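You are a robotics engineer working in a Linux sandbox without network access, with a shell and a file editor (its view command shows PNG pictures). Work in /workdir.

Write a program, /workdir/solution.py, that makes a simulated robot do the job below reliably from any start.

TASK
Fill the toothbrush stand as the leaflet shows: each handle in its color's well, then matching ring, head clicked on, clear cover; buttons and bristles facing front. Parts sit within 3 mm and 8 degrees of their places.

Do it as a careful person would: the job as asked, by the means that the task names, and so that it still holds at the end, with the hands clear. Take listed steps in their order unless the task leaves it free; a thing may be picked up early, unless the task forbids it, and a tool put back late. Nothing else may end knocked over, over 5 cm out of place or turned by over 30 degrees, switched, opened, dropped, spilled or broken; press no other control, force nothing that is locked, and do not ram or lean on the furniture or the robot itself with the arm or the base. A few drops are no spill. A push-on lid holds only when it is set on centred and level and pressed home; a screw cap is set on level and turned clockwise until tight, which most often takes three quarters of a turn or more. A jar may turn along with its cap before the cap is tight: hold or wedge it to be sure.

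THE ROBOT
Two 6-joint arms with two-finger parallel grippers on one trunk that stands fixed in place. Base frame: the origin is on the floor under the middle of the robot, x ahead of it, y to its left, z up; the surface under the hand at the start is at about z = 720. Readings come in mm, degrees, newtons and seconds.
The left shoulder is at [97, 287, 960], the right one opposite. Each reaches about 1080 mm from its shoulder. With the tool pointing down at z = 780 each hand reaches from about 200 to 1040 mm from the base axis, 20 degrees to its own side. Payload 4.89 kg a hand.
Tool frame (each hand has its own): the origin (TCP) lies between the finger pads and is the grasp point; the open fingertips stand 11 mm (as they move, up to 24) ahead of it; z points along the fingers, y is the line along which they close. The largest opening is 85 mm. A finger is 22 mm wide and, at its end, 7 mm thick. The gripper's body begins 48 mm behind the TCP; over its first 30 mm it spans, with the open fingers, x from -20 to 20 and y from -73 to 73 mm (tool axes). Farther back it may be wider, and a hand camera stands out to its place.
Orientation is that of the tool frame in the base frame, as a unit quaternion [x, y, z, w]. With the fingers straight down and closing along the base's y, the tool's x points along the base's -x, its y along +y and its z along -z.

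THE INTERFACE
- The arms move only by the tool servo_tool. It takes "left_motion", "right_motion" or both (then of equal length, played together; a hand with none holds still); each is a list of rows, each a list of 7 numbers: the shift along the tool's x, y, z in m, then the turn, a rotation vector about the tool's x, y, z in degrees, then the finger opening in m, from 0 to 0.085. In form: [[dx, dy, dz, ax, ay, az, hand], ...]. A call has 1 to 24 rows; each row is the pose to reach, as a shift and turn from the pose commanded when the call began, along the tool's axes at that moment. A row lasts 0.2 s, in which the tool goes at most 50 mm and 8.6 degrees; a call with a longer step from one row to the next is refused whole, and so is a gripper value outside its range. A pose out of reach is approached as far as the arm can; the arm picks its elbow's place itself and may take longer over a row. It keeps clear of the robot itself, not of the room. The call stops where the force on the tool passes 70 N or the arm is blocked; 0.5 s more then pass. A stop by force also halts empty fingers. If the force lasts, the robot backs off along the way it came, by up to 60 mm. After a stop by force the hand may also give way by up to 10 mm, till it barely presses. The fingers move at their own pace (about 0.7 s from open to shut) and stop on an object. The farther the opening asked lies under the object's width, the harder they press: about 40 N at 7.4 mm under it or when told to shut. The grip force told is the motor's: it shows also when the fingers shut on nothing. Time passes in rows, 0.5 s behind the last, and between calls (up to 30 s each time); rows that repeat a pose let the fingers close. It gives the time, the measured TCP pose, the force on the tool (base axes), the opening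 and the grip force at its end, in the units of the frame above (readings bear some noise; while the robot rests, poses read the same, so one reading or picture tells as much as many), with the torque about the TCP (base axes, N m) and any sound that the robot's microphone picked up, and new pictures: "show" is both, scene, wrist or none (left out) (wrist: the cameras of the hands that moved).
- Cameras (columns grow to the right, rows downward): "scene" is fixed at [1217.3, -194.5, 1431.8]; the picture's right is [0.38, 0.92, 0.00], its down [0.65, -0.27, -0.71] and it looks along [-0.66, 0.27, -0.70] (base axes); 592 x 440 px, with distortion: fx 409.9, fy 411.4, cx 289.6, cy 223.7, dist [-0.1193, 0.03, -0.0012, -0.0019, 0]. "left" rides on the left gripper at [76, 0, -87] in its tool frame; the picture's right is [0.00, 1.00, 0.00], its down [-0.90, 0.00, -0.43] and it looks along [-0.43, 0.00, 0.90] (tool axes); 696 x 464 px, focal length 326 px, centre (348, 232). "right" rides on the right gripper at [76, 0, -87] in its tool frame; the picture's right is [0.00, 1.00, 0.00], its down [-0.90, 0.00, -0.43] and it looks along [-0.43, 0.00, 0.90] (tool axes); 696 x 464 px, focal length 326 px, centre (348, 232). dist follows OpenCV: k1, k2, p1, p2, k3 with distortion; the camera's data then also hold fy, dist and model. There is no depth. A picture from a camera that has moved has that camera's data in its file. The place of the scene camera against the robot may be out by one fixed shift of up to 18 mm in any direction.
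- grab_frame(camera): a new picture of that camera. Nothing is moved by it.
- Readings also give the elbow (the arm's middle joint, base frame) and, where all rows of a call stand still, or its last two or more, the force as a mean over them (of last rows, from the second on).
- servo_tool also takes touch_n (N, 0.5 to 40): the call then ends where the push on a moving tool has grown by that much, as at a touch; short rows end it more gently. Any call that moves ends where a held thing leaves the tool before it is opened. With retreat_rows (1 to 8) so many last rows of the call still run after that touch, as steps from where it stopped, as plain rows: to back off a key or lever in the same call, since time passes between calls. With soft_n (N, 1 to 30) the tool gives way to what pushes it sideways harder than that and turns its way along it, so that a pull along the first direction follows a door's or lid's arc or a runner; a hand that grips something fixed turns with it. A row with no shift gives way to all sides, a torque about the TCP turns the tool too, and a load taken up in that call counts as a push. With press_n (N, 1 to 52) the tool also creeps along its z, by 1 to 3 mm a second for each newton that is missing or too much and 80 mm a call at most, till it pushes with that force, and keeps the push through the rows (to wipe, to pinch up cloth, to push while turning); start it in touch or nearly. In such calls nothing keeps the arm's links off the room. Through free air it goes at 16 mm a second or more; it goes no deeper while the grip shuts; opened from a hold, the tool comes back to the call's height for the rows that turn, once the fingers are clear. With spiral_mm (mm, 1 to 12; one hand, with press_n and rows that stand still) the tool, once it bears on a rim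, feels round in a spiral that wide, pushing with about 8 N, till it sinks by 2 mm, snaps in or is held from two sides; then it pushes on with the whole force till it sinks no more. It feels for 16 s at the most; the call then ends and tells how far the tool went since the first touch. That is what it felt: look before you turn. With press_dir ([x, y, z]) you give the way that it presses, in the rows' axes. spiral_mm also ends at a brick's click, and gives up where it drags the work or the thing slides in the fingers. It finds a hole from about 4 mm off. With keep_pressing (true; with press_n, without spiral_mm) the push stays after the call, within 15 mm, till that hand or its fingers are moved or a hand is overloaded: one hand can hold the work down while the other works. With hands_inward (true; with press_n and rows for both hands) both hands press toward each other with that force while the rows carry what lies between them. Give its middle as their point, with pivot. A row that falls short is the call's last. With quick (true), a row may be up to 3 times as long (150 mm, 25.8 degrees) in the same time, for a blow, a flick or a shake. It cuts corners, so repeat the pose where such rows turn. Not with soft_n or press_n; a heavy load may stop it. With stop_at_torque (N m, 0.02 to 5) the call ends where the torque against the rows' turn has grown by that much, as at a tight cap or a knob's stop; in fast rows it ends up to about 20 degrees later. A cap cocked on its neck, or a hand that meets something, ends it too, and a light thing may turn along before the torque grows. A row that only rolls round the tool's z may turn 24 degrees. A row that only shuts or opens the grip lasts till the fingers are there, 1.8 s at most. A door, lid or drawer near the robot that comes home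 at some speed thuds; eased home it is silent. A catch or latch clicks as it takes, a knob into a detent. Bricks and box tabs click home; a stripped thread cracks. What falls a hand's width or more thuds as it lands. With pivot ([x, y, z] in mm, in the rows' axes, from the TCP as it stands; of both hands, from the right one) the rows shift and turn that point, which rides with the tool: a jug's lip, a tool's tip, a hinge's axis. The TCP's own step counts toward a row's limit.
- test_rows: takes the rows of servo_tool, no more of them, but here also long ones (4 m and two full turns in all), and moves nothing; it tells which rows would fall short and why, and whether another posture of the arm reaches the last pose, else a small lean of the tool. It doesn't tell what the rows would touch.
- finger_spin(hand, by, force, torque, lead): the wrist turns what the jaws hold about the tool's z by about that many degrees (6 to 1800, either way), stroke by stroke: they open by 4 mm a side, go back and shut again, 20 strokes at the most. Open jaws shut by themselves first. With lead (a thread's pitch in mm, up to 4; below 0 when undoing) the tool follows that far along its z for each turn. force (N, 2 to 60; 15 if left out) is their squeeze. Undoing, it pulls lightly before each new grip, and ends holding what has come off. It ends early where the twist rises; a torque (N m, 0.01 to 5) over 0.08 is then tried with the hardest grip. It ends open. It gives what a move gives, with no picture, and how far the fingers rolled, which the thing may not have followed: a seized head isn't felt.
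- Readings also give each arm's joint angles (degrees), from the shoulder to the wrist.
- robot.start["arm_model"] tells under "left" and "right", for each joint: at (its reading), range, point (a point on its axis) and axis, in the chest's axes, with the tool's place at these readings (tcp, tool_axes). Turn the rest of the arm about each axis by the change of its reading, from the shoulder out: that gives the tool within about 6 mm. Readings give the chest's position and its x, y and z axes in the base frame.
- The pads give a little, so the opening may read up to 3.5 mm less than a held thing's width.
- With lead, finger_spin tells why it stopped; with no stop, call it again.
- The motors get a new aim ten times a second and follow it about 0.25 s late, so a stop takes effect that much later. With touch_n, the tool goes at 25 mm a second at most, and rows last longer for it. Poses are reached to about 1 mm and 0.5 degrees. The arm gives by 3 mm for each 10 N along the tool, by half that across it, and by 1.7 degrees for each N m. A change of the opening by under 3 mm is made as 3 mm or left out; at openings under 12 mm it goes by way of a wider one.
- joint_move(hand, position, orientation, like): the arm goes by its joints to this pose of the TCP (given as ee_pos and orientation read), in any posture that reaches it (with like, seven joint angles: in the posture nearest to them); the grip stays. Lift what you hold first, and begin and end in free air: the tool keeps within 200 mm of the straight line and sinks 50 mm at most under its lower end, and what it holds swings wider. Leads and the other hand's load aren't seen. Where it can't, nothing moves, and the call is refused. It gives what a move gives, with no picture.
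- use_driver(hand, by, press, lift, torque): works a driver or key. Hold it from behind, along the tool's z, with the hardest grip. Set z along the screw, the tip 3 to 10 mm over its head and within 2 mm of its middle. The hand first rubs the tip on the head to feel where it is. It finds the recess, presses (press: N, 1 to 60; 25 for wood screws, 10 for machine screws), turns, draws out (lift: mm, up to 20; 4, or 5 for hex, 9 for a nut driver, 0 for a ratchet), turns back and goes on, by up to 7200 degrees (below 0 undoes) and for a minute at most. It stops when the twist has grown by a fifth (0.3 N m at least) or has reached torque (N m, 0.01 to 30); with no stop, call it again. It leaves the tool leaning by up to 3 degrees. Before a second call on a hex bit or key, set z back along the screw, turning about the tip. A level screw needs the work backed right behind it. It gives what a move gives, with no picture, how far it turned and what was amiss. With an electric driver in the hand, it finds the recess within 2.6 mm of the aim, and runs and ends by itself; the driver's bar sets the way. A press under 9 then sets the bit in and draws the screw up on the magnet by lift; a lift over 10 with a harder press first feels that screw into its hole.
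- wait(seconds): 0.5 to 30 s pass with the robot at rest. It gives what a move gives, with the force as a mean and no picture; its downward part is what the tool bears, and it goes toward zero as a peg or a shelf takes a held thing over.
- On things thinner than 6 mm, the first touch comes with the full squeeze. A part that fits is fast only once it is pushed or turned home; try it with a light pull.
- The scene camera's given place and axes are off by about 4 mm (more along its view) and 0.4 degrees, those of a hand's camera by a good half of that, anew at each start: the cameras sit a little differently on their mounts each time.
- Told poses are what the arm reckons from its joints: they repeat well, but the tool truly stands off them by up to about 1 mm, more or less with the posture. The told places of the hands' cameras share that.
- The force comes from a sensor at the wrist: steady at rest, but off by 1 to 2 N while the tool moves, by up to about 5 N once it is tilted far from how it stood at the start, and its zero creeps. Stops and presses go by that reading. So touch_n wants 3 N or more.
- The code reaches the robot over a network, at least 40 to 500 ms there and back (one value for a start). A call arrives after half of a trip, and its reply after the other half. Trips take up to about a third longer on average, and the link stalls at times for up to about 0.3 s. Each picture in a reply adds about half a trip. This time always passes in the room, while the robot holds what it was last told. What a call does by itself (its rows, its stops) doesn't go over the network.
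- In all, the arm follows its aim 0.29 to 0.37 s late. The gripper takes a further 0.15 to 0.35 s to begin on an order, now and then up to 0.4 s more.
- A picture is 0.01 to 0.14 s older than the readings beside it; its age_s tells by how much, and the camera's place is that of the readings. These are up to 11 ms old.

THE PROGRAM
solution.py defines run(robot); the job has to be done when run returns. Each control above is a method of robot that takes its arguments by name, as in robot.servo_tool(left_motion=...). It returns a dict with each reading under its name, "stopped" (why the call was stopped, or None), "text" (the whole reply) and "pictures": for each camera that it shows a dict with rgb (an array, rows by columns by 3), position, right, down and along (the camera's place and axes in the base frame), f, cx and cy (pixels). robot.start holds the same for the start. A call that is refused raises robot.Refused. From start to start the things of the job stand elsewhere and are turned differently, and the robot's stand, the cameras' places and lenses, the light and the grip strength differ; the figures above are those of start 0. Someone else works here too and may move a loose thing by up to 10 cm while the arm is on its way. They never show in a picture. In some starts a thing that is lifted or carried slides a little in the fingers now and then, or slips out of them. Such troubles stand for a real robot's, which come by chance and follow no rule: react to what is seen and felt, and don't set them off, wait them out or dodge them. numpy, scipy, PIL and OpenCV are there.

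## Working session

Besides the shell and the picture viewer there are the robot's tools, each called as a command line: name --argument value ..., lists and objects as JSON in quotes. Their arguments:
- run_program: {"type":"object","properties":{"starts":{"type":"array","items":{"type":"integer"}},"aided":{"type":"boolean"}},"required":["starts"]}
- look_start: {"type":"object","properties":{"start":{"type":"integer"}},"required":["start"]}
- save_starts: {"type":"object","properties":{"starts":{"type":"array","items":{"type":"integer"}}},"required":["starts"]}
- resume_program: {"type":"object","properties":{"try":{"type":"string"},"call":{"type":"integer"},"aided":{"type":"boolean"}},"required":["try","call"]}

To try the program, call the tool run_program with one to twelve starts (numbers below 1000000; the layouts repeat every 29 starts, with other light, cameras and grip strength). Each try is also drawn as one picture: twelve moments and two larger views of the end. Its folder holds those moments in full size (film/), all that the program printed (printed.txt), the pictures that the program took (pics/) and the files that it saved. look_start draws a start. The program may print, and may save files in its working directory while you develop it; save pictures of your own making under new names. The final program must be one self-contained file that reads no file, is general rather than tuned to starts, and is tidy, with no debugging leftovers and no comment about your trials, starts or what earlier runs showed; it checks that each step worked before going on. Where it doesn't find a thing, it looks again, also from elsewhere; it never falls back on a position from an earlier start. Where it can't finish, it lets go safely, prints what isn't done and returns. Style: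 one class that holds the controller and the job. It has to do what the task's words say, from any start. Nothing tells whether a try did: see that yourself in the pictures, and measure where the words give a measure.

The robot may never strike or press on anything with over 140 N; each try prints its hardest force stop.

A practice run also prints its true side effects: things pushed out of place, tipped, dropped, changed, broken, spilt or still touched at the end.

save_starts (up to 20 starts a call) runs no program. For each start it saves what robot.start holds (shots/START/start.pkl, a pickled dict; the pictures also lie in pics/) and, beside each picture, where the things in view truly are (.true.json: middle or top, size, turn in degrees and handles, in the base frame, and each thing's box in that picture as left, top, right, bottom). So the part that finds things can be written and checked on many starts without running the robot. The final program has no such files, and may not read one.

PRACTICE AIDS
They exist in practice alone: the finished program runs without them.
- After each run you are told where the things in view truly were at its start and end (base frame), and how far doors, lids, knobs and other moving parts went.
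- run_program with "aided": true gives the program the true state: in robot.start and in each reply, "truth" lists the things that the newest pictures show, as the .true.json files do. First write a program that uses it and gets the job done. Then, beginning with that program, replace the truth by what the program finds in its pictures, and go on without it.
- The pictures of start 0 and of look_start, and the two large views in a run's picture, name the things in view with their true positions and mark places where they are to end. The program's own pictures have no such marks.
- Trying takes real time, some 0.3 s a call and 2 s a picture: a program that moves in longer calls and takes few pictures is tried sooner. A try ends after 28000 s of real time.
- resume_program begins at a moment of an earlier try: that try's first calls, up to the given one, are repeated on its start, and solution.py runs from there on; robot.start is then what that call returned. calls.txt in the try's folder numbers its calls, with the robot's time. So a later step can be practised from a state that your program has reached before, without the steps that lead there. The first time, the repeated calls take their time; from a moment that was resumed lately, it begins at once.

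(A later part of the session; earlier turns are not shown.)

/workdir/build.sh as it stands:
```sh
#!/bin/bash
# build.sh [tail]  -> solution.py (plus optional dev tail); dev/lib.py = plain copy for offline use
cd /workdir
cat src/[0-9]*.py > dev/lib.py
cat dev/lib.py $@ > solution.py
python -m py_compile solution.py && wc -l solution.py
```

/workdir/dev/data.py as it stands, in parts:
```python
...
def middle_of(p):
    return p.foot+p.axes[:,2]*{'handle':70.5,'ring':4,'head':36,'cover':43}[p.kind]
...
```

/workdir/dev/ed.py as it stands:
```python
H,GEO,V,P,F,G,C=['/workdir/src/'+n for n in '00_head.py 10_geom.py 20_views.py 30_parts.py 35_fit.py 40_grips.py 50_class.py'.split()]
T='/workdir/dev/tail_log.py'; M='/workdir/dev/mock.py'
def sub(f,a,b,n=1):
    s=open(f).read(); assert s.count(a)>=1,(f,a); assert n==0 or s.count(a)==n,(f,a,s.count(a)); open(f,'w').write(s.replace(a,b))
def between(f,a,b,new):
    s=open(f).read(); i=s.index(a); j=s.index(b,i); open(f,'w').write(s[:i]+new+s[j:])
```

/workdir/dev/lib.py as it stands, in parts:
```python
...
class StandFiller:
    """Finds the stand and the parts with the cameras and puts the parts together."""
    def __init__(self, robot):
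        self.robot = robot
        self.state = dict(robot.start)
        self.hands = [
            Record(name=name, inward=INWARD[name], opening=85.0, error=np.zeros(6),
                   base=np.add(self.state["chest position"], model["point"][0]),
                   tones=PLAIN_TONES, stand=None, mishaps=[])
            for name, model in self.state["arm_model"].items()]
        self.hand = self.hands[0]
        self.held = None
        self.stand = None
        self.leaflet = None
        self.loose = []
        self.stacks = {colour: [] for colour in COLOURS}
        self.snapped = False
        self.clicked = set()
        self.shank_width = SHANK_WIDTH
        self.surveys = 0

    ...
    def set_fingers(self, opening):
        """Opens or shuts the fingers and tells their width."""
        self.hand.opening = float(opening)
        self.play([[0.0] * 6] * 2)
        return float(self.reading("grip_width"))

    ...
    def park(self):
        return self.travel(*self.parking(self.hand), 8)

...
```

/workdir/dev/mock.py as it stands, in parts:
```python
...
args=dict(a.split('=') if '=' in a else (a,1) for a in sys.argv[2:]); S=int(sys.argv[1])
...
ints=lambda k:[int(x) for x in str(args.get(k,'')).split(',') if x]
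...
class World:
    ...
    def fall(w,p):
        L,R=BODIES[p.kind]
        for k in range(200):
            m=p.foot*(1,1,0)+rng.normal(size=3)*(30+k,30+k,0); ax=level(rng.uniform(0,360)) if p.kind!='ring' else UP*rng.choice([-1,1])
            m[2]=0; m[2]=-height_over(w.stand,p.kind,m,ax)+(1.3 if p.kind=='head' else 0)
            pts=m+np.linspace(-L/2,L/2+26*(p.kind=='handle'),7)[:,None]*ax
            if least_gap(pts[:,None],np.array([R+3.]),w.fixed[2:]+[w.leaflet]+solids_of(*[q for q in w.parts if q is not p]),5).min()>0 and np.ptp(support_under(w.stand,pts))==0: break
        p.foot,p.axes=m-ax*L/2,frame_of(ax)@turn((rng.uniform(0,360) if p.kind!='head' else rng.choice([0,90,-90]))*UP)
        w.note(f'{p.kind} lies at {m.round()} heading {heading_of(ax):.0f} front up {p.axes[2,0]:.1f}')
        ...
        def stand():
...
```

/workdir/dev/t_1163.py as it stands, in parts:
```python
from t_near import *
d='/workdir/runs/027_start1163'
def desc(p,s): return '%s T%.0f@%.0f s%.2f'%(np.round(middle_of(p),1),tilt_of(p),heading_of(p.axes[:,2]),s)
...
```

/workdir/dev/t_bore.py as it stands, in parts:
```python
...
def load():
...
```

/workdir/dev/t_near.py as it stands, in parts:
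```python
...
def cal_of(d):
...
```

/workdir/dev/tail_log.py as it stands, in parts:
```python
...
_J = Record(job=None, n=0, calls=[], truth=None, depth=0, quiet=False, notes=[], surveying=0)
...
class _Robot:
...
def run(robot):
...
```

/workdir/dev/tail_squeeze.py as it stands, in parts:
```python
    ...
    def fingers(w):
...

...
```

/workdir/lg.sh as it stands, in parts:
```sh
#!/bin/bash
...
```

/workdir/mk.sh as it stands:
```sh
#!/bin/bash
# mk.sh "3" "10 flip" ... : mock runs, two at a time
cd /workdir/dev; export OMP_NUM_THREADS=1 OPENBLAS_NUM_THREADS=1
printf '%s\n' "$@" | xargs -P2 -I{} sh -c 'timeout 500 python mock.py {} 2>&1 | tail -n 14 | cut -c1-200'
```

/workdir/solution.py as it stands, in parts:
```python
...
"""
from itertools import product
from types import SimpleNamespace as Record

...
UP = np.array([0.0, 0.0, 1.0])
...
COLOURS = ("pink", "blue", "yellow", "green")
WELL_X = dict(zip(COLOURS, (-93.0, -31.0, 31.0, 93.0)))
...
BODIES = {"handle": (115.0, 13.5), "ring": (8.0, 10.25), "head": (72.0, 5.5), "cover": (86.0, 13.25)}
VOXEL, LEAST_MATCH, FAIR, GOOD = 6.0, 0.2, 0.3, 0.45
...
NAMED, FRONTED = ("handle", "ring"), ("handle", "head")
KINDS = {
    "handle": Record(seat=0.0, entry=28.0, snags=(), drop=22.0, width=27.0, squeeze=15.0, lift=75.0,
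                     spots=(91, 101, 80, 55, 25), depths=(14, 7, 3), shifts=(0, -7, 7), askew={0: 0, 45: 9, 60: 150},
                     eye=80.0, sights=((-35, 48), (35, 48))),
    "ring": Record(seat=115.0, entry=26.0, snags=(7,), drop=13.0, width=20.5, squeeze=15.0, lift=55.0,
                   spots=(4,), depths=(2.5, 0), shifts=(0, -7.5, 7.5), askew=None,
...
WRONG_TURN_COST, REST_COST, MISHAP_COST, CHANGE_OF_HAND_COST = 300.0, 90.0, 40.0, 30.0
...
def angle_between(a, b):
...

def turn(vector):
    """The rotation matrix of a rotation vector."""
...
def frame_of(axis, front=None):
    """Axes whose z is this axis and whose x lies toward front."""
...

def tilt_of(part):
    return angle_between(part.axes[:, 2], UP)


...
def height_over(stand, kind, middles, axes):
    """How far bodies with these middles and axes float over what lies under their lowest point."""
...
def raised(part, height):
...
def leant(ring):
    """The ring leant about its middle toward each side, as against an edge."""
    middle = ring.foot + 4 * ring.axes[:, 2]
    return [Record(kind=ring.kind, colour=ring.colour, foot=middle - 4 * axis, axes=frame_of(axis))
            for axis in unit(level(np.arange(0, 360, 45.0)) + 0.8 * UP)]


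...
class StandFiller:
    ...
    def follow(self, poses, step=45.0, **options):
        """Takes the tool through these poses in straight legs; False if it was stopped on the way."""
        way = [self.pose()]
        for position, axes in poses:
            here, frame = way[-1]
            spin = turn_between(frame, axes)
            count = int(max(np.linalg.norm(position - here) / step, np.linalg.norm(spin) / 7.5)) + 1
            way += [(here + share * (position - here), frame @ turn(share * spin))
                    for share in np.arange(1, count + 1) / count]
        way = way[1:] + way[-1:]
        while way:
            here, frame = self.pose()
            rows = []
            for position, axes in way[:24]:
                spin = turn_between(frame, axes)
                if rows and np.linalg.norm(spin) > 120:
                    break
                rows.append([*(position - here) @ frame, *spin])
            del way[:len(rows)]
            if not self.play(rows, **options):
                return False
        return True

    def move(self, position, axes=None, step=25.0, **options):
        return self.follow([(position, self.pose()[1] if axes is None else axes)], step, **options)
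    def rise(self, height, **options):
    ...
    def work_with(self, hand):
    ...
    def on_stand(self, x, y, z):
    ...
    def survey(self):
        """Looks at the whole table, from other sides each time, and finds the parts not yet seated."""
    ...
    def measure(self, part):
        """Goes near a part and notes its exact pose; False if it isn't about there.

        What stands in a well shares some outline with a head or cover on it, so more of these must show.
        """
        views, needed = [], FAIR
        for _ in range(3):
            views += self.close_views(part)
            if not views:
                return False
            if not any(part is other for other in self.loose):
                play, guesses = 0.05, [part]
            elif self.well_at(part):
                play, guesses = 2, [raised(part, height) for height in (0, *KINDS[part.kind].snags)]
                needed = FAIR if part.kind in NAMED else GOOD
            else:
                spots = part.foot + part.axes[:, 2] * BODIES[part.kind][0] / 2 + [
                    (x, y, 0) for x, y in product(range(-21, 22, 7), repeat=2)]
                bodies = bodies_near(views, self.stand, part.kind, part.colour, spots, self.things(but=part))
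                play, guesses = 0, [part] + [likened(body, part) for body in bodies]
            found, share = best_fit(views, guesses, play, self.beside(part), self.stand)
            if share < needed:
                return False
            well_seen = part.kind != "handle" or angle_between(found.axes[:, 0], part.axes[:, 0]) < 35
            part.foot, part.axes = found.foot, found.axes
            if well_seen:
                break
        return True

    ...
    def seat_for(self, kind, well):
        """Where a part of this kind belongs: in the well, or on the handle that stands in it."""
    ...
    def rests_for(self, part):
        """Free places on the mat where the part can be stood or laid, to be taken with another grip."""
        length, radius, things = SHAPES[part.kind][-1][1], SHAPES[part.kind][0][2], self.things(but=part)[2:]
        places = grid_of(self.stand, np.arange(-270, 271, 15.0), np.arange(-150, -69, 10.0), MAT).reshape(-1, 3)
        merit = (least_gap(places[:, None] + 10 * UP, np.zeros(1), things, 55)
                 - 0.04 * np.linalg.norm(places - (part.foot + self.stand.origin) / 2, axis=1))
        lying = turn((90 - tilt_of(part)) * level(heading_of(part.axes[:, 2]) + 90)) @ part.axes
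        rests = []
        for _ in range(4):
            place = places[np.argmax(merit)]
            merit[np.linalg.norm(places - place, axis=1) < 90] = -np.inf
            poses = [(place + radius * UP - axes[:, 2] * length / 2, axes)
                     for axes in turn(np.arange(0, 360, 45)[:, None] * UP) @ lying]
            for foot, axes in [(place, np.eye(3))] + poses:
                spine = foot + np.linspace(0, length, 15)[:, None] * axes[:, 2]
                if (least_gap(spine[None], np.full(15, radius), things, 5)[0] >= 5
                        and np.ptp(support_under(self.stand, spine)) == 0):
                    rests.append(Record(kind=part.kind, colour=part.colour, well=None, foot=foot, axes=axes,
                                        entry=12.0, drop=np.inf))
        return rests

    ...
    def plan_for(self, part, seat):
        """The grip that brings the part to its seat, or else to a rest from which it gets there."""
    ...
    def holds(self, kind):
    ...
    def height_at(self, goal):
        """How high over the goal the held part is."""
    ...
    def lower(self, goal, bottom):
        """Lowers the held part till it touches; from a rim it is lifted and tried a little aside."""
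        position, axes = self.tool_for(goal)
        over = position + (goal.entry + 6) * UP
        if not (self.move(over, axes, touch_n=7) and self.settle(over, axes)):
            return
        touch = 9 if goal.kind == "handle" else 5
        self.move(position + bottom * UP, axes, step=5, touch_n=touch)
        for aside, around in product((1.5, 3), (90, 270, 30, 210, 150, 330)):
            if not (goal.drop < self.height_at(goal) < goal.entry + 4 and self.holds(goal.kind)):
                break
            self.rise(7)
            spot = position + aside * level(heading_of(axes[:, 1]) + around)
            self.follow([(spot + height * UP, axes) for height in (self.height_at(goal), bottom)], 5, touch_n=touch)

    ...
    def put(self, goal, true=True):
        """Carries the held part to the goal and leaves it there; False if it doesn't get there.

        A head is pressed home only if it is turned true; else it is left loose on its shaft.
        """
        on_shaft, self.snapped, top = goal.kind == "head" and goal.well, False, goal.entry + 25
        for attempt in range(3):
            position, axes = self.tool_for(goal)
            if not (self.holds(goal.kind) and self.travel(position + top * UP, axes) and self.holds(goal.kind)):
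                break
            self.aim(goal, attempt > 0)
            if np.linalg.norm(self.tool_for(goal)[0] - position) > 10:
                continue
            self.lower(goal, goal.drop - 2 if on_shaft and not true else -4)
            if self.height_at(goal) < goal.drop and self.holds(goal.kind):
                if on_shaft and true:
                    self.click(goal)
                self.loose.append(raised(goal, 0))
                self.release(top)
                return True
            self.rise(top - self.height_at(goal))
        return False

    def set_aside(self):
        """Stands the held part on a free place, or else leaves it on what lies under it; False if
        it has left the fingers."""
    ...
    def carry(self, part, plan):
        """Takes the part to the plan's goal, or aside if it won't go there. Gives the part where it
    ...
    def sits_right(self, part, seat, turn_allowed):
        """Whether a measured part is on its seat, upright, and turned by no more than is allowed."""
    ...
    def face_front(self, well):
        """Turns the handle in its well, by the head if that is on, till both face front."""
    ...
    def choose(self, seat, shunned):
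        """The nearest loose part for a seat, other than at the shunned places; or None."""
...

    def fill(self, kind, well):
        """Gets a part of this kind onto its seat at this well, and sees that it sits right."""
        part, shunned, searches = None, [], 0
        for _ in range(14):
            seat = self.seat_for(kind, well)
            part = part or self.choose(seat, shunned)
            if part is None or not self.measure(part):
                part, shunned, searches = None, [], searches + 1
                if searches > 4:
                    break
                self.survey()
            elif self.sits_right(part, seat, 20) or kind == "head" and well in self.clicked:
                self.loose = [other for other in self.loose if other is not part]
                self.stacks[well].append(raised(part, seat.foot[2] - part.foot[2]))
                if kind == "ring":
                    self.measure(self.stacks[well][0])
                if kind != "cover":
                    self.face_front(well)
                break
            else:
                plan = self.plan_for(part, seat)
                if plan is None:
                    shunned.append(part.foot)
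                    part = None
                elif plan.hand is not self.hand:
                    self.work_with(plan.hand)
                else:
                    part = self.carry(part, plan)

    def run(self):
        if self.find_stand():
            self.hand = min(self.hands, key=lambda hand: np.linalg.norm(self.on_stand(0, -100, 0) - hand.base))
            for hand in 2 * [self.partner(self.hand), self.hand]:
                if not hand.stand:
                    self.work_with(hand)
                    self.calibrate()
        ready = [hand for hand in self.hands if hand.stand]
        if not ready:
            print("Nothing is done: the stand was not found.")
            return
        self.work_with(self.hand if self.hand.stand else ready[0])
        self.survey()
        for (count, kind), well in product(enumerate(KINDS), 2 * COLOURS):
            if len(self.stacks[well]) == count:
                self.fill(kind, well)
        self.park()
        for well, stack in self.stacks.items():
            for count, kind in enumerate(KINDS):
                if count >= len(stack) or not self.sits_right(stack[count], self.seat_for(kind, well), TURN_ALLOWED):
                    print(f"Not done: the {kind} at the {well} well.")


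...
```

```bash
cd /workdir/dev && cp -r ../src src_027 && cp ../solution.py v_027.py && python --version && python - <<'E'
from ed import *
# measure: look again after a change
sub(C,'''        What stands in a well shares some outline with a head or cover on it, so more of these must show.
        """
        views, needed = [], FAIR
        for _ in range(3):
''','''        A part that lies otherwise than was thought is measured anew. What stands in a well shares
        some outline with a head or cover on it, so more of these must show.
        """
        views = []
        for _ in range(3):
''')
sub(C,'''                needed = FAIR if part.kind in NAMED else GOOD
''','')
sub(C,'''                spots = part.foot + part.axes[:, 2] * BODIES[part.kind][0] / 2 + [
                    (x, y, 0) for x, y in product(range(-21, 22, 7), repeat=2)]
''','''                spots = middle_of(part) + [(x, y, 0) for x, y in product(range(-21, 22, 7), repeat=2)]
''')
between(C,'''            if share < needed:''','''        return True

    # ------------------------------------------------------------ taking''','''            if share < (GOOD if play > 1 and part.kind not in NAMED else FAIR):
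                return False
            shifted = (np.linalg.norm((middle_of(found) - middle_of(part))[:2]) > 10
                       or 15 < angle_between(found.axes[:, 2], part.axes[:, 2]) < 165)
            ill_seen = part.kind == "handle" and angle_between(found.axes[:, 0], part.axes[:, 0]) > 35
            part.foot, part.axes = found.foot, found.axes
            if shifted:
                views = []
            elif not ill_seen:
                break
''')
sub(GEO,'''def tilt_of(part):''','''def middle_of(part):
    return part.foot + part.axes[:, 2] * BODIES[part.kind][0] / 2


def tilt_of(part):''')
sub(F,'''    middle = ring.foot + 4 * ring.axes[:, 2]
    return [Record(kind=ring.kind, colour=ring.colour, foot=middle - 4 * axis, axes=frame_of(axis))
''','''    return [Record(kind=ring.kind, colour=ring.colour, foot=middle_of(ring) - 4 * axis, axes=frame_of(axis))
''')
# a jammed ring is not prodded
sub(C,'''        """Lowers the held part till it touches; from a rim it is lifted and tried a little aside."""
''','''        """Lowers the held part till it touches; from a rim it is lifted and tried a little aside,
        except for a ring, which each push turns further in the fingers."""
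''')
sub(C,'''            if not (goal.drop < self.height_at(goal) < goal.entry + 4 and self.holds(goal.kind)):
''','''            if goal.kind == "ring" or not (goal.drop < self.height_at(goal) < goal.entry + 4 and self.holds(goal.kind)):
''')
sub(C,'''            self.rise(top - self.height_at(goal))
        return False
''','''            self.rise(top - self.height_at(goal))
            if goal.kind == "ring":
                break
        return False
''')
# rests: also on its head
sub(C,'''            for foot, axes in [(place, np.eye(3))] + poses:
''','''            if part.kind == "ring" and tilt_of(part) > 90:
                poses.append((place + length * UP, turn((180, 0, 0))))
            for foot, axes in [(place, np.eye(3))] + poses:
''')
between(C,'''    def fill(self, kind, well):''','''    def run(self):''','''    def take_aside(self, part):
        """Takes a part to a free place on the mat; False if it can't be got at."""
        for _ in range(4):
            best = None
            for rest in self.rests_for(part) if self.measure(part) else ():
                best = self.plan(part, rest, best.cost - 20 if best else WRONG_TURN_COST) or best
            if best is None:
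                break
            if best.hand is not self.hand:
                self.work_with(best.hand)
            elif self.carry(part, best) is not part:
                return True
        return False

    def dig_out(self, part):
        """Takes a hemmed-in part aside; if need be, the nearest wells are emptied again for that."""
        wells = sorted(COLOURS, key=lambda well: np.linalg.norm(self.on_stand(WELL_X[well], 0, 0) - part.foot))
        stacks = [self.stacks[well] for well in wells[:2] if well not in self.clicked]
        while not self.take_aside(part) and stacks and np.linalg.norm(part.foot - self.stand.origin) < 180:
            stack = stacks.pop(0)
            while stack:
                self.loose.append(stack.pop())
                if not self.take_aside(self.loose[-1]):
                    return

    def fill(self, kind, well):
        """Gets a part of this kind onto its seat at this well and sees that it sits right; else False."""
        part, shunned, searches = None, [], 0
        for _ in range(14):
            seat = self.seat_for(kind, well)
            part = part or self.choose(seat, shunned)
            if part is None or not self.measure(part):
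                part, shunned, searches = None, [], searches + 1
                if searches > 4:
                    break
                self.survey()
            elif self.sits_right(part, seat, 20) or kind == "head" and well in self.clicked:
                self.loose = [other for other in self.loose if other is not part]
                self.stacks[well].append(raised(part, seat.foot[2] - part.foot[2]))
                if kind == "ring":
                    self.measure(self.stacks[well][0])
                if kind != "cover":
                    self.face_front(well)
                return True
            else:
                plan = self.plan_for(part, seat)
                if plan is None and searches > 1:
                    self.dig_out(part)
                    break
                if plan is None:
                    shunned.append(part.foot)
                    part = None
                elif plan.hand is not self.hand:
                    self.work_with(plan.hand)
                else:
                    part = self.carry(part, plan)
        return False

    def fill_all(self):
        """Fills the wells kind by kind; what fails is tried again after the rest of its kind."""
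        failures = Counter()
        while True:
            due = [(len(stack), well) for well, stack in self.stacks.items()
                   if len(stack) < len(KINDS) and failures[len(stack), well] < 3]
            if not due:
                break
            count, well = min(due, key=lambda step: (step[0], failures[step]))
            failures[count, well] += not self.fill(list(KINDS)[count], well)

''')
sub(C,'''        for (count, kind), well in product(enumerate(KINDS), 2 * COLOURS):
            if len(self.stacks[well]) == count:
                self.fill(kind, well)
''','''        self.fill_all()
''')
sub(H,'from itertools import product\n','from collections import Counter\nfrom itertools import product\n')
sub(M,'''        p.foot,p.axes=m-ax*L/2,frame_of(ax)@turn(''','''        if 'at' in args and p.kind=='ring':
            x,y,fl=ints('at'); del args['at']; m=w.stand.origin+w.stand.axes@(x,y,0); ax=UP*(1-2*fl); m[2]=0; m[2]=-height_over(w.stand,p.kind,m,ax)
        p.foot,p.axes=m-ax*L/2,frame_of(ax)@turn(''')
E
cat tail_log.py; cd .. && ./build.sh; awk 'length>120' solution.py
```

```text
Python 3.13.15


# ---- development only
import pickle as _pickle, time as _time, traceback as _tb, sys as _sys
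np.set_printoptions(precision=2, suppress=True, linewidth=220)
_T0 = _time.time()
_LOG = open("log.txt", "w")
_J = Record(job=None, n=0, calls=[], truth=None, depth=0, quiet=False, notes=[], surveying=0)


def _fmt(v):
    if isinstance(v, Record) and hasattr(v, "foot"):
        a = v.axes[:, 2]
        yaw = wrap(heading_of(v.axes[:, 0]) + 90)
        mid = v.foot + a * {"handle": 70.5, "ring": 4, "head": 36, "cover": 43}[v.kind]
        return f"<{v.colour or ''} {v.kind} {mid[0]:.1f},{mid[1]:.1f},{mid[2]:.1f} y{yaw:.1f} T{tilt_of(v):.1f}@{heading_of(a):.0f}>"
    if isinstance(v, Record) and hasattr(v, "true"):
        z = v.axes[:, 2]
        return f"<plan {v.hand.name} c{v.cost:.0f} pos{v.position} tilt{angle_between(z, -UP):.0f} cam{heading_of(v.axes[:, 0]):.0f} true{v.true} to {v.goal.well or _fmt(v.goal)}>"
    if isinstance(v, Record) and hasattr(v, "origin"):
        return f"<stand {v.origin} {heading_of(v.axes[:, 0]):.2f} {getattr(v, 'error', '')}>"
    if isinstance(v, Record):
        return getattr(v, "name", None) or f"v{getattr(v, 'n', '')}"
    if isinstance(v, (tuple, list)):
        return "(" + " ".join(map(_fmt, v)) + ")" if len(v) < 20 else f"[{len(v)}]"
    return f"{v:.2f}" if isinstance(v, (float, np.floating)) else str(v)


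def _say(text):
    _LOG.write(f"{_J.n:4d} {'  ' * _J.depth}{text}\n")
    _LOG.flush()


def _true(p):
    mid = p.foot + p.axes[:, 2] * {"handle": 70.5, "ring": 4, "head": 36, "cover": 43}[p.kind]
    c = [t for t in _J.truth or () if p.kind in t["name"] and (not p.colour or t["name"].startswith(p.colour))]
    if not c:
        return ""
    t = min(c, key=lambda t: np.linalg.norm(t["centre"] - mid))
    return f" TRUE {t['centre']} y{t['yaw']} T{t['tilt']} d{np.round(mid - t['centre'], 1)}"


class _Robot:
    def __init__(self, robot):
        self._r, self.start, self.Refused = robot, robot.start, robot.Refused
        _J.calls.append(("start", {}, self._slim(robot.start)))

    def _slim(self, reply):
        out = dict(reply)
        out["pictures"] = {k: {**p, "rgb": cv2.imencode(".png", np.asarray(p["rgb"]))[1]} if _J.n == 0 else {**p, "rgb": None}
                           for k, p in reply.get("pictures", {}).items()}
        return out

    def __getattr__(self, name):
        def call(**k):
            reply = getattr(self._r, name)(**k)
            _J.n += 1
            _J.calls.append((name, k, self._slim(reply)))
            if reply.get("truth") and reply.get("pictures"):
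                _J.truth = reply["truth"]
            if reply.get("stopped") or reply.get("heard"):
                h = _J.job.hand.name
                _say(f"! {reply.get('stopped')} {reply.get('heard')} at {reply.get(h + '_ee_pos')} F{reply.get(h + '_contact_force')}")
            return reply
        return call


def _wrap(owner, name, show, enter=False):
    inner = owner[name] if isinstance(owner, dict) else getattr(owner, name)

    def outer(*a, **k):
        if enter:
            _say(f"> {name} {_fmt([a[i] for i in show if i < len(a)])} t={_J.job.state['t']:.0f}")
        if name == "aim":
            _J.nominal = carried(_J.job.held, *_J.job.pose())
        quiet = _J.quiet
        _J.quiet = quiet or name in ("best_fit", "survey", "held_fit")
        _J.depth += 1
        _J.surveying += name == "survey"
        t = _time.process_time()
        try:
            out = inner(*a, **k)
        finally:
            _J.depth -= 1
            _J.surveying -= name == "survey"
            _J.quiet = quiet
        if quiet and name in ("fit_part", "bodies_near") or _J.surveying and name != "survey" and name != "look" and name != "fit_stand":
            return out
        first = out[0] if isinstance(out, tuple) else out
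        extra = _true(first) if isinstance(first, Record) and hasattr(first, "foot") else ""
        if name in ("band_seen", "ring_reversed"):
            _J.notes.append(round(float(out), 2))
            return out
        if name == "best_fit":
            extra, _J.notes = extra + f" {_J.notes or ''}", []
        if name == "look":
            out.n = _J.n
            return out
        if name in ("travel", "look_from", "measure", "grip", "put") and out:
            return out
        if name in ("set_fingers", "lower", "click"):
            extra = (f" h={_J.job.height_at(a[1]):.1f}" if name != "set_fingers" else "") + f" at {_J.job.pose()[0]} F{_J.job.reading('contact_force')} grip {_J.job.reading('grip_width')} {_J.job.reading('finger_force')}"
        if name == "aim":
            extra = f" nominal {_fmt(_J.nominal)}{_true(_J.nominal)} goal {a[1].foot}"
        if name == "survey":
            extra = "".join("\n         " + _fmt(p) + _true(p) for p in _J.job.loose)
        _say(f"{name} {'' if enter else _fmt([a[i] for i in show if i < len(a)])} -> {_fmt(out)}{extra} [{_time.process_time() - t:.1f}s]")
        return out
    if isinstance(owner, dict):
        owner[name] = outer
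    else:
        setattr(owner, name, outer)


for _n, _s in dict(fit_part=(0,), best_fit=(0,), held_fit=(), fit_stand=(), ring_reversed=(), band_seen=()).items():
    _wrap(globals(), _n, _s)
for _n in "look travel look_from set_fingers lower click plan_for survey find_stand calibrate grip put face_front measure feel_stand aim set_aside".split():
    if hasattr(StandFiller, _n):
        _wrap(StandFiller, _n, (1,) if _n in ("set_fingers", "travel") else ())
_wrap(StandFiller, "fill", (1, 2), True)


def run(robot):
    _J.job = StandFiller(_Robot(robot))
    try:
        _J.job.run()
    except Exception:
        _say(_tb.format_exc())
        print(_tb.format_exc()[-600:])
    _say(f"real {_time.time() - _T0:.0f}")
    _say(f"end t={_J.job.state['t']}")
    _pickle.dump([(h.name, h.stand, h.tones) for h in _J.job.hands], open("hands.pkl", "wb"))
    _pickle.dump(_J.calls, open("calls.pkl", "wb"))
1774 solution.py
```

```bash
cd /workdir/dev && python - <<'E'
from ed import *
sub(C,"for well in wells[:2] if well not in self.clicked]","for well in wells[:2] if len(self.stacks[well]) <= len(NAMED)]")
sub(T,'feel_stand aim set_aside"','feel_stand aim set_aside take_aside dig_out"')
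E
cd .. && ./build.sh && sed -i 's/timeout 500/timeout 1500/' mk.sh && ./mk.sh "3 slip=5 at=-59,18,0" "21 slip=8 at=-62,0,1"
```

```text
1774 solution.py
== layout 3 {'slip': '5', 'at': '-59,18,0'}
  [164] slip 5
  [164] ring lies at [621. -19. 770.] heading 0 front up 0.0
  [347] HAND HITS handle [711. -37. 738.] -1
  [347] HAND HITS handle [711. -37. 738.] -3
== 3 OK calls 649 shots 178 takes 24 t 1092 real 171
== layout 21 {'slip': '8', 'at': '-62,0,1'}
  [190] HAND HITS handle [587.  63. 738.] -1
  [268] slip 8
  [268] ring lies at [618.  63. 770.] heading -180 front up 0.0
  [475] HAND HITS handle [773.  63. 738.] -2
== 21 OK calls 712 shots 193 takes 25 t 1215 real 206
```

```bash
cd /workdir && cat ml.sh; ./ml.sh 3 160 350 | cut -c1-190 | grep -v "fit_stand\|set_fingers" | head -90
```

```text
#!/bin/bash
# ml.sh LAYOUT from to : short mock log
awk -v a=${2:-0} -v b=${3:-99999} '($1+0>=a && $1+0<=b)' /tmp/mock/$1/log.txt | sed -E 's/ \[[0-9.]+s\]$//; s/ +/ /g; s/\.0([],])/\1/g' | grep -v -E 'set_fingers|bodies_near|fill ->|fit_stand|ring_rev' | cut -c1-165
 165 ! left the tool None at [573.4, -189.5, 846] F[0, 0, 0]
 165 travel ([587.01 -36.96 930.33]) -> False
 165 put () -> False
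 165 set_aside () -> False
 169 best_fit ((v167 v169)) -> (<pink ring 587,-36.9,857.0 y30.0 T0.0@0> 0.00) TRUE [621. -19. 770.] y-53 T0 d[-34. -17.9 87. ] 
 169 measure () -> False
 188 survey () -> None
 192 best_fit ((v190 v192)) -> (<pink ring 621,-19,770.1 y90.0 T0.0@-114> 0.99) TRUE [621. -19. 770.] y-53 T0 d[ 0. -0. 0.1] [-0.27, -0.27, 0.04, 0.05, 0.04, -0, -0.
 192 plan_for () -> None
 211 survey () -> None
 215 best_fit ((v213 v215)) -> (<pink ring 621,-19,770.1 y90.0 T0.0@-162> 0.99) TRUE [621. -19. 770.] y-53 T0 d[ 0. -0. 0.1] [-0.29, -0.28, -0.01, 0.05, 0.03, -0.01,
 215 plan_for () -> None
 219 best_fit ((v217 v219)) -> (<pink ring 621,-19,770.1 y90.0 T0.0@-88> 0.99) TRUE [621. -19. 770.] y-53 T0 d[ 0. -0. 0.1] [-0.36, -0.35, -0.24, -0.01, 0.01, -0.01,
 219 take_aside () -> False
 223 best_fit ((v221 v223)) -> (<blue handle 649,-36.8,808.5 y0.5 T0.2@-76> 0.69) TRUE [649. -37. 808.5] y0 T0 d[0. 0.2 0. ] 
 226 fit_part ((v226)) -> (<blue handle 649,-36.8,808.5 y0.5 T0.2@-76> 0.73) TRUE [649. -37. 808.5] y0 T0 d[0. 0.2 0. ]
 233 held_fit () -> (<blue handle 544.9,-187,839.5 y-30.0 T0.2@56> 0.77) TRUE [ 544.9 -187.1 839.5] y-30 T0 d[-0. 0.1 0. ]
 233 aim () -> None nominal <blue handle 545,-187,839.5 y-30.0 T0.0@-157> TRUE [ 544.9 -187.1 839.5] y-30 T0 d[0.1 0.1 0. ] goal [ 545. -187. 732.04]
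 235 ! touch None at [545, -187, 833.5] F[0, 0, 1]
 235 lower () -> None h=0.1 at [ 545. -187. 833.5] F[0. 0. 1.] grip 27.0 0.0
 237 take_aside () -> True
 241 best_fit ((v239 v241)) -> (<pink ring 621,-19,770.1 y90.0 T0.0@-90> 0.99) TRUE [621. -19. 770.] y-53 T0 d[ 0. -0. 0.1] [-0.28, -0.28, -0.05, -0.15, -0.01, -0.04
 244 fit_part ((v244)) -> (<pink ring 621,-19,770.1 y90.0 T0.0@-90> 0.00) TRUE [621. -19. 770.] y-53 T0 d[-0. 0. 0.1]
 244 grip () -> False
 248 best_fit ((v246 v248)) -> (<pink ring 621,-19,770.1 y90.0 T0.0@-94> 0.99) TRUE [621. -19. 770.] y-53 T0 d[ 0. -0. 0.1] [-0.3, -0.29, -0.05, -0.16, -0.02, -0.05,
 251 fit_part ((v251)) -> (<pink ring 621.1,-19,770.1 y90.0 T0.0@-93> 0.95) TRUE [621. -19. 770.] y-53 T0 d[ 0.1 -0. 0.1]
 258 aim () -> None nominal <pink ring 620,-187,773.1 y-15.0 T0.0@146> TRUE [ 620. -187. 773.] y-158 T0 d[0. 0. 0.1] goal [ 620. -187. 732.04]
 260 ! touch None at [623.8, -193.6, 758.4] F[0, 0, 1]
 260 lower () -> None h=0.0 at [ 623.8 -193.6 758.4] F[0. 0. 1.] grip 20.5 0.0
 262 take_aside () -> True
 262 dig_out () -> None
 262 > fill (handle blue) t=480
 266 best_fit ((v264 v266)) -> (<blue handle 545,-186.9,802.5 y-30.0 T0.0@154> 0.84) TRUE [ 545. -187. 802.5] y-30 T0 d[ 0. 0.1 -0. ] 
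 266 plan_for () -> <plan right c10 pos[ 0. 0. 101.45] tilt0 cam-45 trueTrue to blue>
 270 fit_part ((v270)) -> (<blue handle 544.9,-187,802.5 y-30.1 T0.0@156> 0.84) TRUE [ 545. -187. 802.5] y-30 T0 d[-0.1 0. -0. ]
 277 held_fit () -> (<blue handle 649,-37,861.6 y-0.0 T0.0@33> 0.66) TRUE [649. -37. 861.6] y0 T0 d[-0. 0. -0.]
 277 aim () -> None nominal <blue handle 649,-37,861.6 y0.0 T0.0@-49> TRUE [649. -37. 861.6] y0 T0 d[ 0. 0. -0.] goal [649. -37. 738.04]
 279 ! touch None at [649, -37, 839.4] F[0, 0, 1]
 279 lower () -> None h=-0.0 at [649. -37. 839.4] F[0. 0. 1.] grip 27.0 0.0
 285 best_fit ((v283 v285)) -> (<blue handle 649,-36.8,808.5 y0.0 T0.1@-91> 0.68) TRUE [649. -37. 808.5] y0 T0 d[-0. 0.2 -0. ] 
 285 face_front () -> None
 285 > fill (ring blue) t=519
 289 best_fit ((v287 v289)) -> (<blue ring 875,-218,736.0 y90.0 T0.0@-121> 0.99) TRUE [ 875. -218. 736.] y-26 T0 d[0. 0. 0.] [-0.44, -0.44, -0.47, -0.21, -0.06, -0.0
 289 plan_for () -> <plan right c0 pos[ 0. 0. 26.35] tilt0 cam180 trueFalse to blue>
 292 fit_part ((v292)) -> (<blue ring 875,-218,736.0 y90.0 T0.0@-122> 0.98) TRUE [ 875. -218. 736.] y-26 T0 d[-0. -0. 0.]
 299 fit_part ((v299)) -> (<blue handle 649.1,-36.4,808.5 y0.0 T0.1@-91> 0.51) TRUE [649. -37. 808.5] y0 T0 d[0.1 0.6 0. ]
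 299 aim () -> None nominal <blue ring 649,-36.9,908.0 y105.0 T0.0@-53> TRUE [649. -36.9 908. ] y-11 T0 d[-0. -0. 0.] goal [649.1 -36.48 853.04]
 301 ! touch None at [649.1, -36.5, 879.4] F[0, 0, 1]
 301 lower () -> None h=-0.0 at [649.1 -36.5 879.4] F[0. 0. 1.] grip 20.5 0.0
 307 best_fit ((v305 v307)) -> (<blue ring 649.1,-36.5,857.0 y105.0 T0.0@0> 1.00) TRUE [649. -37. 857.] y-11 T0 d[0.1 0.5 0. ] 
 312 best_fit ((v309 v312)) -> (<blue handle 649,-36.8,808.5 y0.2 T0.2@-87> 0.62) TRUE [649. -37. 808.5] y0 T0 d[-0. 0.2 0. ] 
 312 face_front () -> None
 312 > fill (ring yellow) t=560
 317 best_fit ((v315 v317)) -> (<yellow ring 483,-263.1,724.1 y90.0 T180.0@32> 0.99) TRUE [ 483. -263. 724.] y90 T180 d[-0. -0.1 0.1] [-0.5, -0.51]
 317 plan_for () -> <plan right c78 pos[ 13.35 7.15 -17.08] tilt128 cam-152 trueFalse to <yellow ring 545,-187,742.3 y-103.2 T90.0@77>>
 320 fit_part ((v320)) -> (<yellow ring 482.8,-262.9,724.1 y90.0 T180.0@36> 0.98) TRUE [ 483. -263. 724.] y90 T180 d[-0.2 0.1 0.1]
 328 aim () -> None nominal <yellow ring 545,-187,779.3 y-103.2 T90.0@77> TRUE [ 545. -186.9 779.6] y-103 T90 d[ 0. -0.1 -0.3] goal [ 544.09 -190.9 742.29]
 330 ! touch None at [540.2, -207.6, 757.2] F[0, 0, 1]
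 330 lower () -> None h=-0.3 at [ 540.2 -207.6 757.2] F[0. 0. 1.] grip 20.5 0.0
 336 best_fit ((v334 v336)) -> (<yellow ring 545,-187,742.3 y-103.9 T90.5@77> 0.99) TRUE [ 545. -187. 742.3] y-103 T90 d[-0. -0. 0.] [-0.14, -0.14, -0.08, -0.09, -0.
 336 plan_for () -> <plan right c90 pos[17.07 9.13 15.17] tilt60 cam28 trueFalse to yellow>
 339 fit_part ((v339)) -> (<yellow ring 545,-186.9,742.3 y-103.9 T90.5@77> 0.98) TRUE [ 545. -187. 742.3] y-103 T90 d[-0. 0.1 0. ]
 346 fit_part ((v346)) -> (<yellow handle 710.9,-37.2,808.6 y0.8 T0.2@-86> 0.94) TRUE [711. -37. 808.5] y1 T0 d[-0.1 -0.2 0.1]
 346 aim () -> None nominal <yellow ring 711,-37.1,908.0 y-45.0 T0.0@-166> TRUE [711. -37. 908.] y-45 T1 d[ 0. -0.1 0. ] goal [710.93 -37.32 853.04]
 348 ! touch None at [705.3, -55.9, 868.2] F[0, 0, 1]
 348 lower () -> None h=-0.0 at [705.3 -55.9 868.2] F[0. 0. 1.] grip 20.5 0.0
```

```bash
cd /workdir/dev && ls tail_* && cat ../build.sh && python - <<'E'
from t_near import *
d='/workdir/runs/027_start1163'; fs,cal=cal_of(d); s=pickle.load(open('/workdir/shots/3/start.pkl','rb'))
tail=open('tail_log.py').read()
model={k:{'point':[list(map(float,m['point'][0]))]} for k,m in s['arm_model'].items()}
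C={h:(t.tolist(),S.origin.tolist(),S.axes.tolist(),S.error.tolist()) for h,(t,S) in cal.items()}
tail=tail.replace('''    _J.job = StandFiller(_Robot(robot))
    try:
        _J.job.run()
''',f'''    r = _Robot(robot)
    r.start = {{"arm_model": {model}, "chest position": {list(map(float,s['chest position']))}, **robot.start}}
    print(sorted(robot.start))
    job = _J.job = StandFiller(r)
    try:
        for h in job.hands:
            t, o, a, e = {C}[h.name]
            h.tones, h.error, h.stand = np.array(t), np.array(e), Record(origin=np.array(o), axes=np.array(a))
        job.hand = [h for h in job.hands if h.name == "right"][0]
        job.stand = job.hand.stand
        job.set_fingers(85)
        for c in COLOURS:
            job.stacks[c].append(job.seat_for("handle", c))
        job.survey()
        job.fill_all()
        job.park()
''')
open('tail_resume.py','w').write(tail)
E
cd .. && ./build.sh dev/tail_resume.py; sed -n 243,262p runs/027_start1163/calls.txt | head -3
```

```text
tail_both.py
tail_drop.py
tail_log.py
tail_squeeze.py
tail_survey.py
#!/bin/bash
# build.sh [tail]  -> solution.py (plus optional dev tail); dev/lib.py = plain copy for offline use
cd /workdir
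cat src/[0-9]*.py > dev/lib.py
cat dev/lib.py $@ > solution.py
python -m py_compile solution.py && wc -l solution.py
1920 solution.py
243 478.6 s servo_tool
244 478.7 s grab_frame
245 483.0 s servo_tool
```

resume_program --try "027_start1163" --call 244 --aided true

```text
start 1163: the program ran to its end; ended at 1754 s after 640 calls; force stops 0; side effects: none; picture: runs/028_start1163/film.png
truly, at the start (base frame, mm): pink sonic handle middle [880.0, -32.0, 803.0], turned -30.0 degrees; pink name ring middle [548.0, -251.0, 724.0], turned 79.0 degrees; brush cover middle [446.0, -160.0, 775.0], turned 20.0 degrees; blue sonic handle middle [480.0, -32.0, 803.0], turned 40.0 degrees; blue name ring middle [875.0, -218.0, 736.0], turned -26.0 degrees; brush cover middle [374.0, -181.0, 775.0], turned 150.0 degrees; yellow sonic handle middle [955.0, -32.0, 803.0], turned 60.0 degrees; yellow name ring middle [483.0, -263.0, 724.0], turned -148.0 degrees; brush cover middle [955.0, -174.0, 775.0], turned 29.0 degrees; green sonic handle middle [405.0, -32.0, 803.0], turned -55.0 degrees; green name ring middle [815.0, -187.0, 736.0], turned 0.0 degrees; brush cover middle [803.0, 29.0, 775.0], turned -98.0 degrees; sonic brush head middle [590.0, -137.0, 768.0], turned 25.0 degrees; sonic brush head middle [650.0, -137.0, 768.0], turned -40.0 degrees; sonic brush head middle [710.0, -138.0, 768.0], turned 10.0 degrees; sonic brush head middle [770.0, -137.0, 768.0], turned 55.0 degrees
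truly, at the end (base frame, mm): pink sonic handle middle [587.0, -37.0, 809.0], turned 0.0 degrees; brush cover middle [587.0, -36.0, 896.0], turned 33.0 degrees; blue sonic handle middle [649.0, -37.0, 809.0], turned 0.0 degrees; brush cover middle [773.0, -37.0, 896.0], turned 149.0 degrees; yellow sonic handle middle [711.0, -37.0, 809.0], turned -1.0 degrees; brush cover middle [711.0, -36.0, 896.0], turned 44.0 degrees; green sonic handle middle [773.0, -37.0, 809.0], turned -1.0 degrees; brush cover middle [649.0, -36.0, 896.0], turned -98.0 degrees; sonic brush head middle [773.0, -37.0, 897.0], turned 0.0 degrees
['arm_model', 'chest axes', 'chest position', 'left_contact_force', 'left_ee_pos', 'left_elbow', 'left_finger_force', 'left_ft_torque', 'left_grip_width', 'left_joint angles', 'left_orientation', 'pictures', 'right_contact_force', 'right_ee_pos', 'right_elbow', 'right_finger_force', 'right_ft_torque', 'right_grip_width', 'right_joint angles', 'right_orientation', 'stopped', 't', 'taken', 'text', 'truth']
```

```bash
cd /workdir && ./build.sh && W=170 ./lg.sh 028 0 150 | head -70; python dev/sm.py 028
```

```text
1774 solution.py
 19 survey 
 < cover 445.4,-158.7,774.1 y90.7 T0.6@-67> y20 T0 d[-0.6 1.3 -0.9]
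 < cover 954.7,-175.5,774.7 y90 T0.0@172> y29 T0 d[-0.3 -1.5 -0.3]
 < cover 373.3,-179.2,774.9 y90 T0.0@-124> y150 T0 d[-0.7 1.8 -0.1]
 < cover 803.2,28.4,774.9 y90 T0.0@125> y-98 T0 d[ 0.2 -0.6 -0.1]
 < head 769.6,-137.3,767.9 y55.1 T0.0@123> y55 T0 d[-0.4 -0.3 -0.1]
 < head 589.5,-136.1,768.0 y23.5 T0.0@128> y25 T0 d[-0.5 0.9 -0. ]
 < head 709.5,-136.8,767.9 y12.7 T0.0@140> y10 T0 d[-0.5 1.2 -0.1]
 < head 649.6,-136.5,767.9 y-40.7 T0.5@59> y-40 T0 d[-0.4 0.5 -0.1]
 <pink ring 620.8,-18,770.0 y90 T0.0@-57> y-147 T0 d[-0.2 1. -0. ]
 <blue ring 874.1,-219.4,736.0 y90 T0.0@137> y-26 T0 d[-0.9 -1.4 -0. ]
 <yellow ring 482.7,-261.4,724.1 y90 T180.0@-179> y-148 T180 d[-0.3 1.6 0.1]
 <green ring 814,-187.7,736.0 y90 T0.0@-92> y0 T0 d[-1. -0.7 -0. ]
 19 > fill (ring pink) t=520
 23 best_fit (<pink ring 620.9,-18.2,770.2 y90 T0.0@109> 0.94) y-147 T0 d[-0.1 0.8 0.2] [-0.31, -0.31, -0.12, -0.07, 0, -0.06, -0.17, -0.08, -0.02, 0.04, -0.11]
 23 plan_for 
 43 survey 
 < cover 445.3,-159.2,774.9 y90 T0.0@-84> y20 T0 d[-0.7 0.8 -0.1]
 < cover 954.9,-175.4,774.8 y90 T0.0@85> y29 T0 d[-0.1 -1.4 -0.2]
 < cover 373.5,-179.8,774.9 y90 T0.0@-104> y150 T0 d[-0.5 1.2 -0.1]
 < cover 804.1,28.4,773.4 y89.8 T0.8@130> y-98 T0 d[ 1.1 -0.6 -1.6]
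 < head 769.3,-137.6,767.9 y53.6 T0.0@34> y55 T0 d[-0.7 -0.6 -0.1]
 < head 709.5,-137.3,767.9 y10.2 T0.0@97> y10 T0 d[-0.5 0.7 -0.1]
 < head 589.4,-136.4,767.8 y24.8 T0.0@60> y25 T0 d[-0.6 0.6 -0.2]
 < head 649.5,-137.1,767.2 y-40.3 T0.4@91> y-40 T0 d[-0.5 -0.1 -0.8]
 <pink ring 620.8,-17.9,769.9 y90 T0.0@-77> y-147 T0 d[-0.2 1.1 -0.1]
 <blue ring 873.9,-219.1,735.9 y90 T0.0@84> y-26 T0 d[-1.1 -1.1 -0.1]
 <yellow ring 482.6,-262.4,724.2 y90 T180.0@54> y-148 T180 d[-0.4 0.6 0.2]
 <green ring 813.8,-187.3,736.0 y90 T0.0@-54> y0 T0 d[-1.2 -0.3 -0. ]
 47 best_fit (<pink ring 620.7,-18.3,770.1 y90 T0.0@167> 0.96) y-147 T0 d[-0.3 0.7 0.1] [-0.44, -0.44, -0.07, -0.02, 0.02, -0.03, -0.25, -0.08, -0.01, -0.05, -0.13]
 47 plan_for 
 66 survey 
 < cover 445.6,-158.7,774.9 y90 T0.0@-34> y20 T0 d[-0.4 1.3 -0.1]
 < cover 954.3,-175.1,774.9 y90 T0.0@58> y29 T0 d[-0.7 -1.1 -0.1]
 < cover 373.6,-179.6,774.9 y90 T0.0@-36> y150 T0 d[-0.4 1.4 -0.1]
 < cover 803.6,28.3,775.0 y90 T0.0@32> y-98 T0 d[ 0.6 -0.7 -0. ]
 < head 769.6,-137.3,768.1 y57.3 T0.0@67> y55 T0 d[-0.4 -0.3 0.1]
 < head 709.5,-137,768.1 y12.2 T0.0@52> y10 T0 d[-0.5 1. 0.1]
 < head 649.8,-136.7,768.2 y-40 T0.0@160> y-40 T0 d[-0.2 0.3 0.2]
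 < head 589.4,-136.6,768.1 y26.8 T0.0@68> y25 T0 d[-0.6 0.4 0.1]
 <pink ring 621.4,-18.3,770.1 y90 T0.0@16> y-147 T0 d[0.4 0.7 0.1]
 <blue ring 874.3,-218.9,736.0 y90 T0.0@-30> y-26 T0 d[-0.7 -0.9 -0. ]
 <yellow ring 483.3,-261.9,724.2 y90 T180.0@-160> y-148 T180 d[0.3 1.1 0.2]
 <green ring 814.4,-187.3,736.1 y90 T0.0@8> y0 T0 d[-0.6 -0.3 0.1]
 70 best_fit (<pink ring 620.9,-18.3,770.1 y90 T0.0@51> 0.96) y-147 T0 d[-0.1 0.7 0.1] [-0.46, -0.46, -0.16, -0, 0.01, -0.05, -0.2, -0.04, -0.04, -0.05, -0.11]
 70 plan_for 
 74 best_fit (<pink ring 621,-18.5,770.3 y90 T0.0@62> 0.95) y-147 T0 d[-0. 0.5 0.3] [-0.42, -0.41, -0.13, -0.04, -0.02, -0.08, -0.11, -0.09, -0.03, 0.01, -0.03]
 74 take_aside False
 78 best_fit (<blue handle 648.7,-37.3,808.5 y-0.2 T0.6@67> 0.69) y0 T0 d[ 0.7 -0.3 -0.5] 
 81 fit_part (<blue handle 647.9,-37.7,808.5 y-0.2 T0.6@67> 0.75) y0 T0 d[-0.1 -0.7 -0.5]
 92 held_fit (<blue handle 544,-185.8,839.5 y-29.9 T0.5@-175> 0.75) y-30 T0 d[ 0. 0.2 -0.5]
 92 aim  y-30 T0 d[-0.4 -0.3 -0.4]
 98 lower  h=-0.4 F[-0.8 0.1 7.1] grip 26.7 39.9
 100 take_aside True
 104 best_fit (<pink ring 620.8,-18.8,770.7 y90 T0.0@87> 0.99) y-147 T0 d[-0.2 0.2 0.7] [-0.43, -0.42]
 107 fit_part (<pink ring 620.6,-18.6,770.7 y90 T0.0@86> 0.96) y-147 T0 d[-0.4 0.4 0.7]
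 118 aim  y139 T1 d[ 0.5 -0.4 0.4]
 124 lower  h=0.8 F[-0.4 -0.7 0.4] grip 21.1 24.0
 126 take_aside True
 126 dig_out 
 126 > fill (handle blue) t=871
 130 best_fit (<blue handle 544.6,-185.9,802.6 y-30.5 T0.0@-118> 0.62) y-30 T0 d[ 0.6 0.1 -0.4] 
 130 plan_for <plan right c10 pos[ 0. 0. 101.45] tilt0 cam-45 to blue>
 134 fit_part (<blue handle 543.9,-186.2,802.6 y-30.4 T0.0@-121> 0.83) y-30 T0 d[-0.1 -0.2 -0.4]
 142 held_fit (<blue handle 648.3,-35.9,860.5 y-0 T0.3@-115> 0.37) y0 T0 d[-0.7 -0.9 -0.5]
 142 aim  y0 T0 d[-0.1 -1. 0.1]
 148 lower  h=-0.8 F[-1.1 -0.5 6. ] grip 26.7 39.9
== 028_start1163
SURVEY
19 ring pink: NOPLAN SURVEY NOPLAN SURVEY NOPLAN (ha-0/0) h-0 h1
126 handle blue: (ha-30/-30) Pr10 h-1 (ha0/0)
154 ring blue: Pr0 h1 (ha-0/0)
189 ring yellow: Pr84>rest h0 Pr65 h7 (ha-1/-1)
250 ring green: Pr0 h1 (ha-1/0)
285 ring pink: Pr2 h0 (ha0/0)
318 head pink: (he25/25) Pr6 GRIP-F (he27/27) Pr16 h12 click0/12.5 (he-0/0)
374 head blue: (he-41/-40) Pr7 GRIP-F (he-45/-44) Pr16 GRIP-F (he-44/-44) Pr29 h12 click0/12.5 (he0/0)
440 head yellow: (he11/10) Pr35 h12 click1/12.5 (he-1/-1)
482 head green: (he54/55) Pr10 h12 click0/12.5 (he0/0)
522 cover pink: Pr0 h0
552 cover blue: Pr1 h-0
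578 cover yellow: Pr6 h-0
608 cover green: Pr0 h-0
```

```bash
cd /workdir && ./build.sh && cmp solution.py dev/lib.py && cp solution.py dev/v_029.py && cp -r src dev/src_029 && cd dev && python verify.py 027 2>&1 | tail -14
```

```text
1774 solution.py
1160 p r7.85/7.75 h y-1 z-0.9 s0.8 | b r7.97/7.75 h y-1 z-0.9 s0.8 | y r8.11/7.79 h y-1 z-1.1 s0.9 | g r8.12/7.68 h y-1 z+0.2 s0.8 | printed: -
1163 p r7.94/7.70 | b r8.01/7.92 h y-0 z+0.3 s0.9 | y r7.95/7.78 h y1 z+0.5 s0.9 | g r8.04/7.80 h y0 z+0.1 s0.8 | printed: Not done: the ring at the pink well.
Not done: the head at the pink well.
Not done: the cover at the pink well.
1164 p r7.99/7.72 h y0 z+1.4 s0.7 | b r7.95/7.76 h y0 z+0.4 s0.9 | y r8.02/7.75 h y0 z+0.8 s0.9 | g r7.81/7.64 h y0 z+0.5 s1.0 | printed: -
1165 p r7.92/7.68 h y1 z+1.0 s0.7 | b r8.01/7.55 h y0 z+0.3 s0.9 | y r8.14/7.85 h y1 z+0.1 s0.8 | g r7.99/7.72 h y0 z+0.1 s0.9 | printed: -
```

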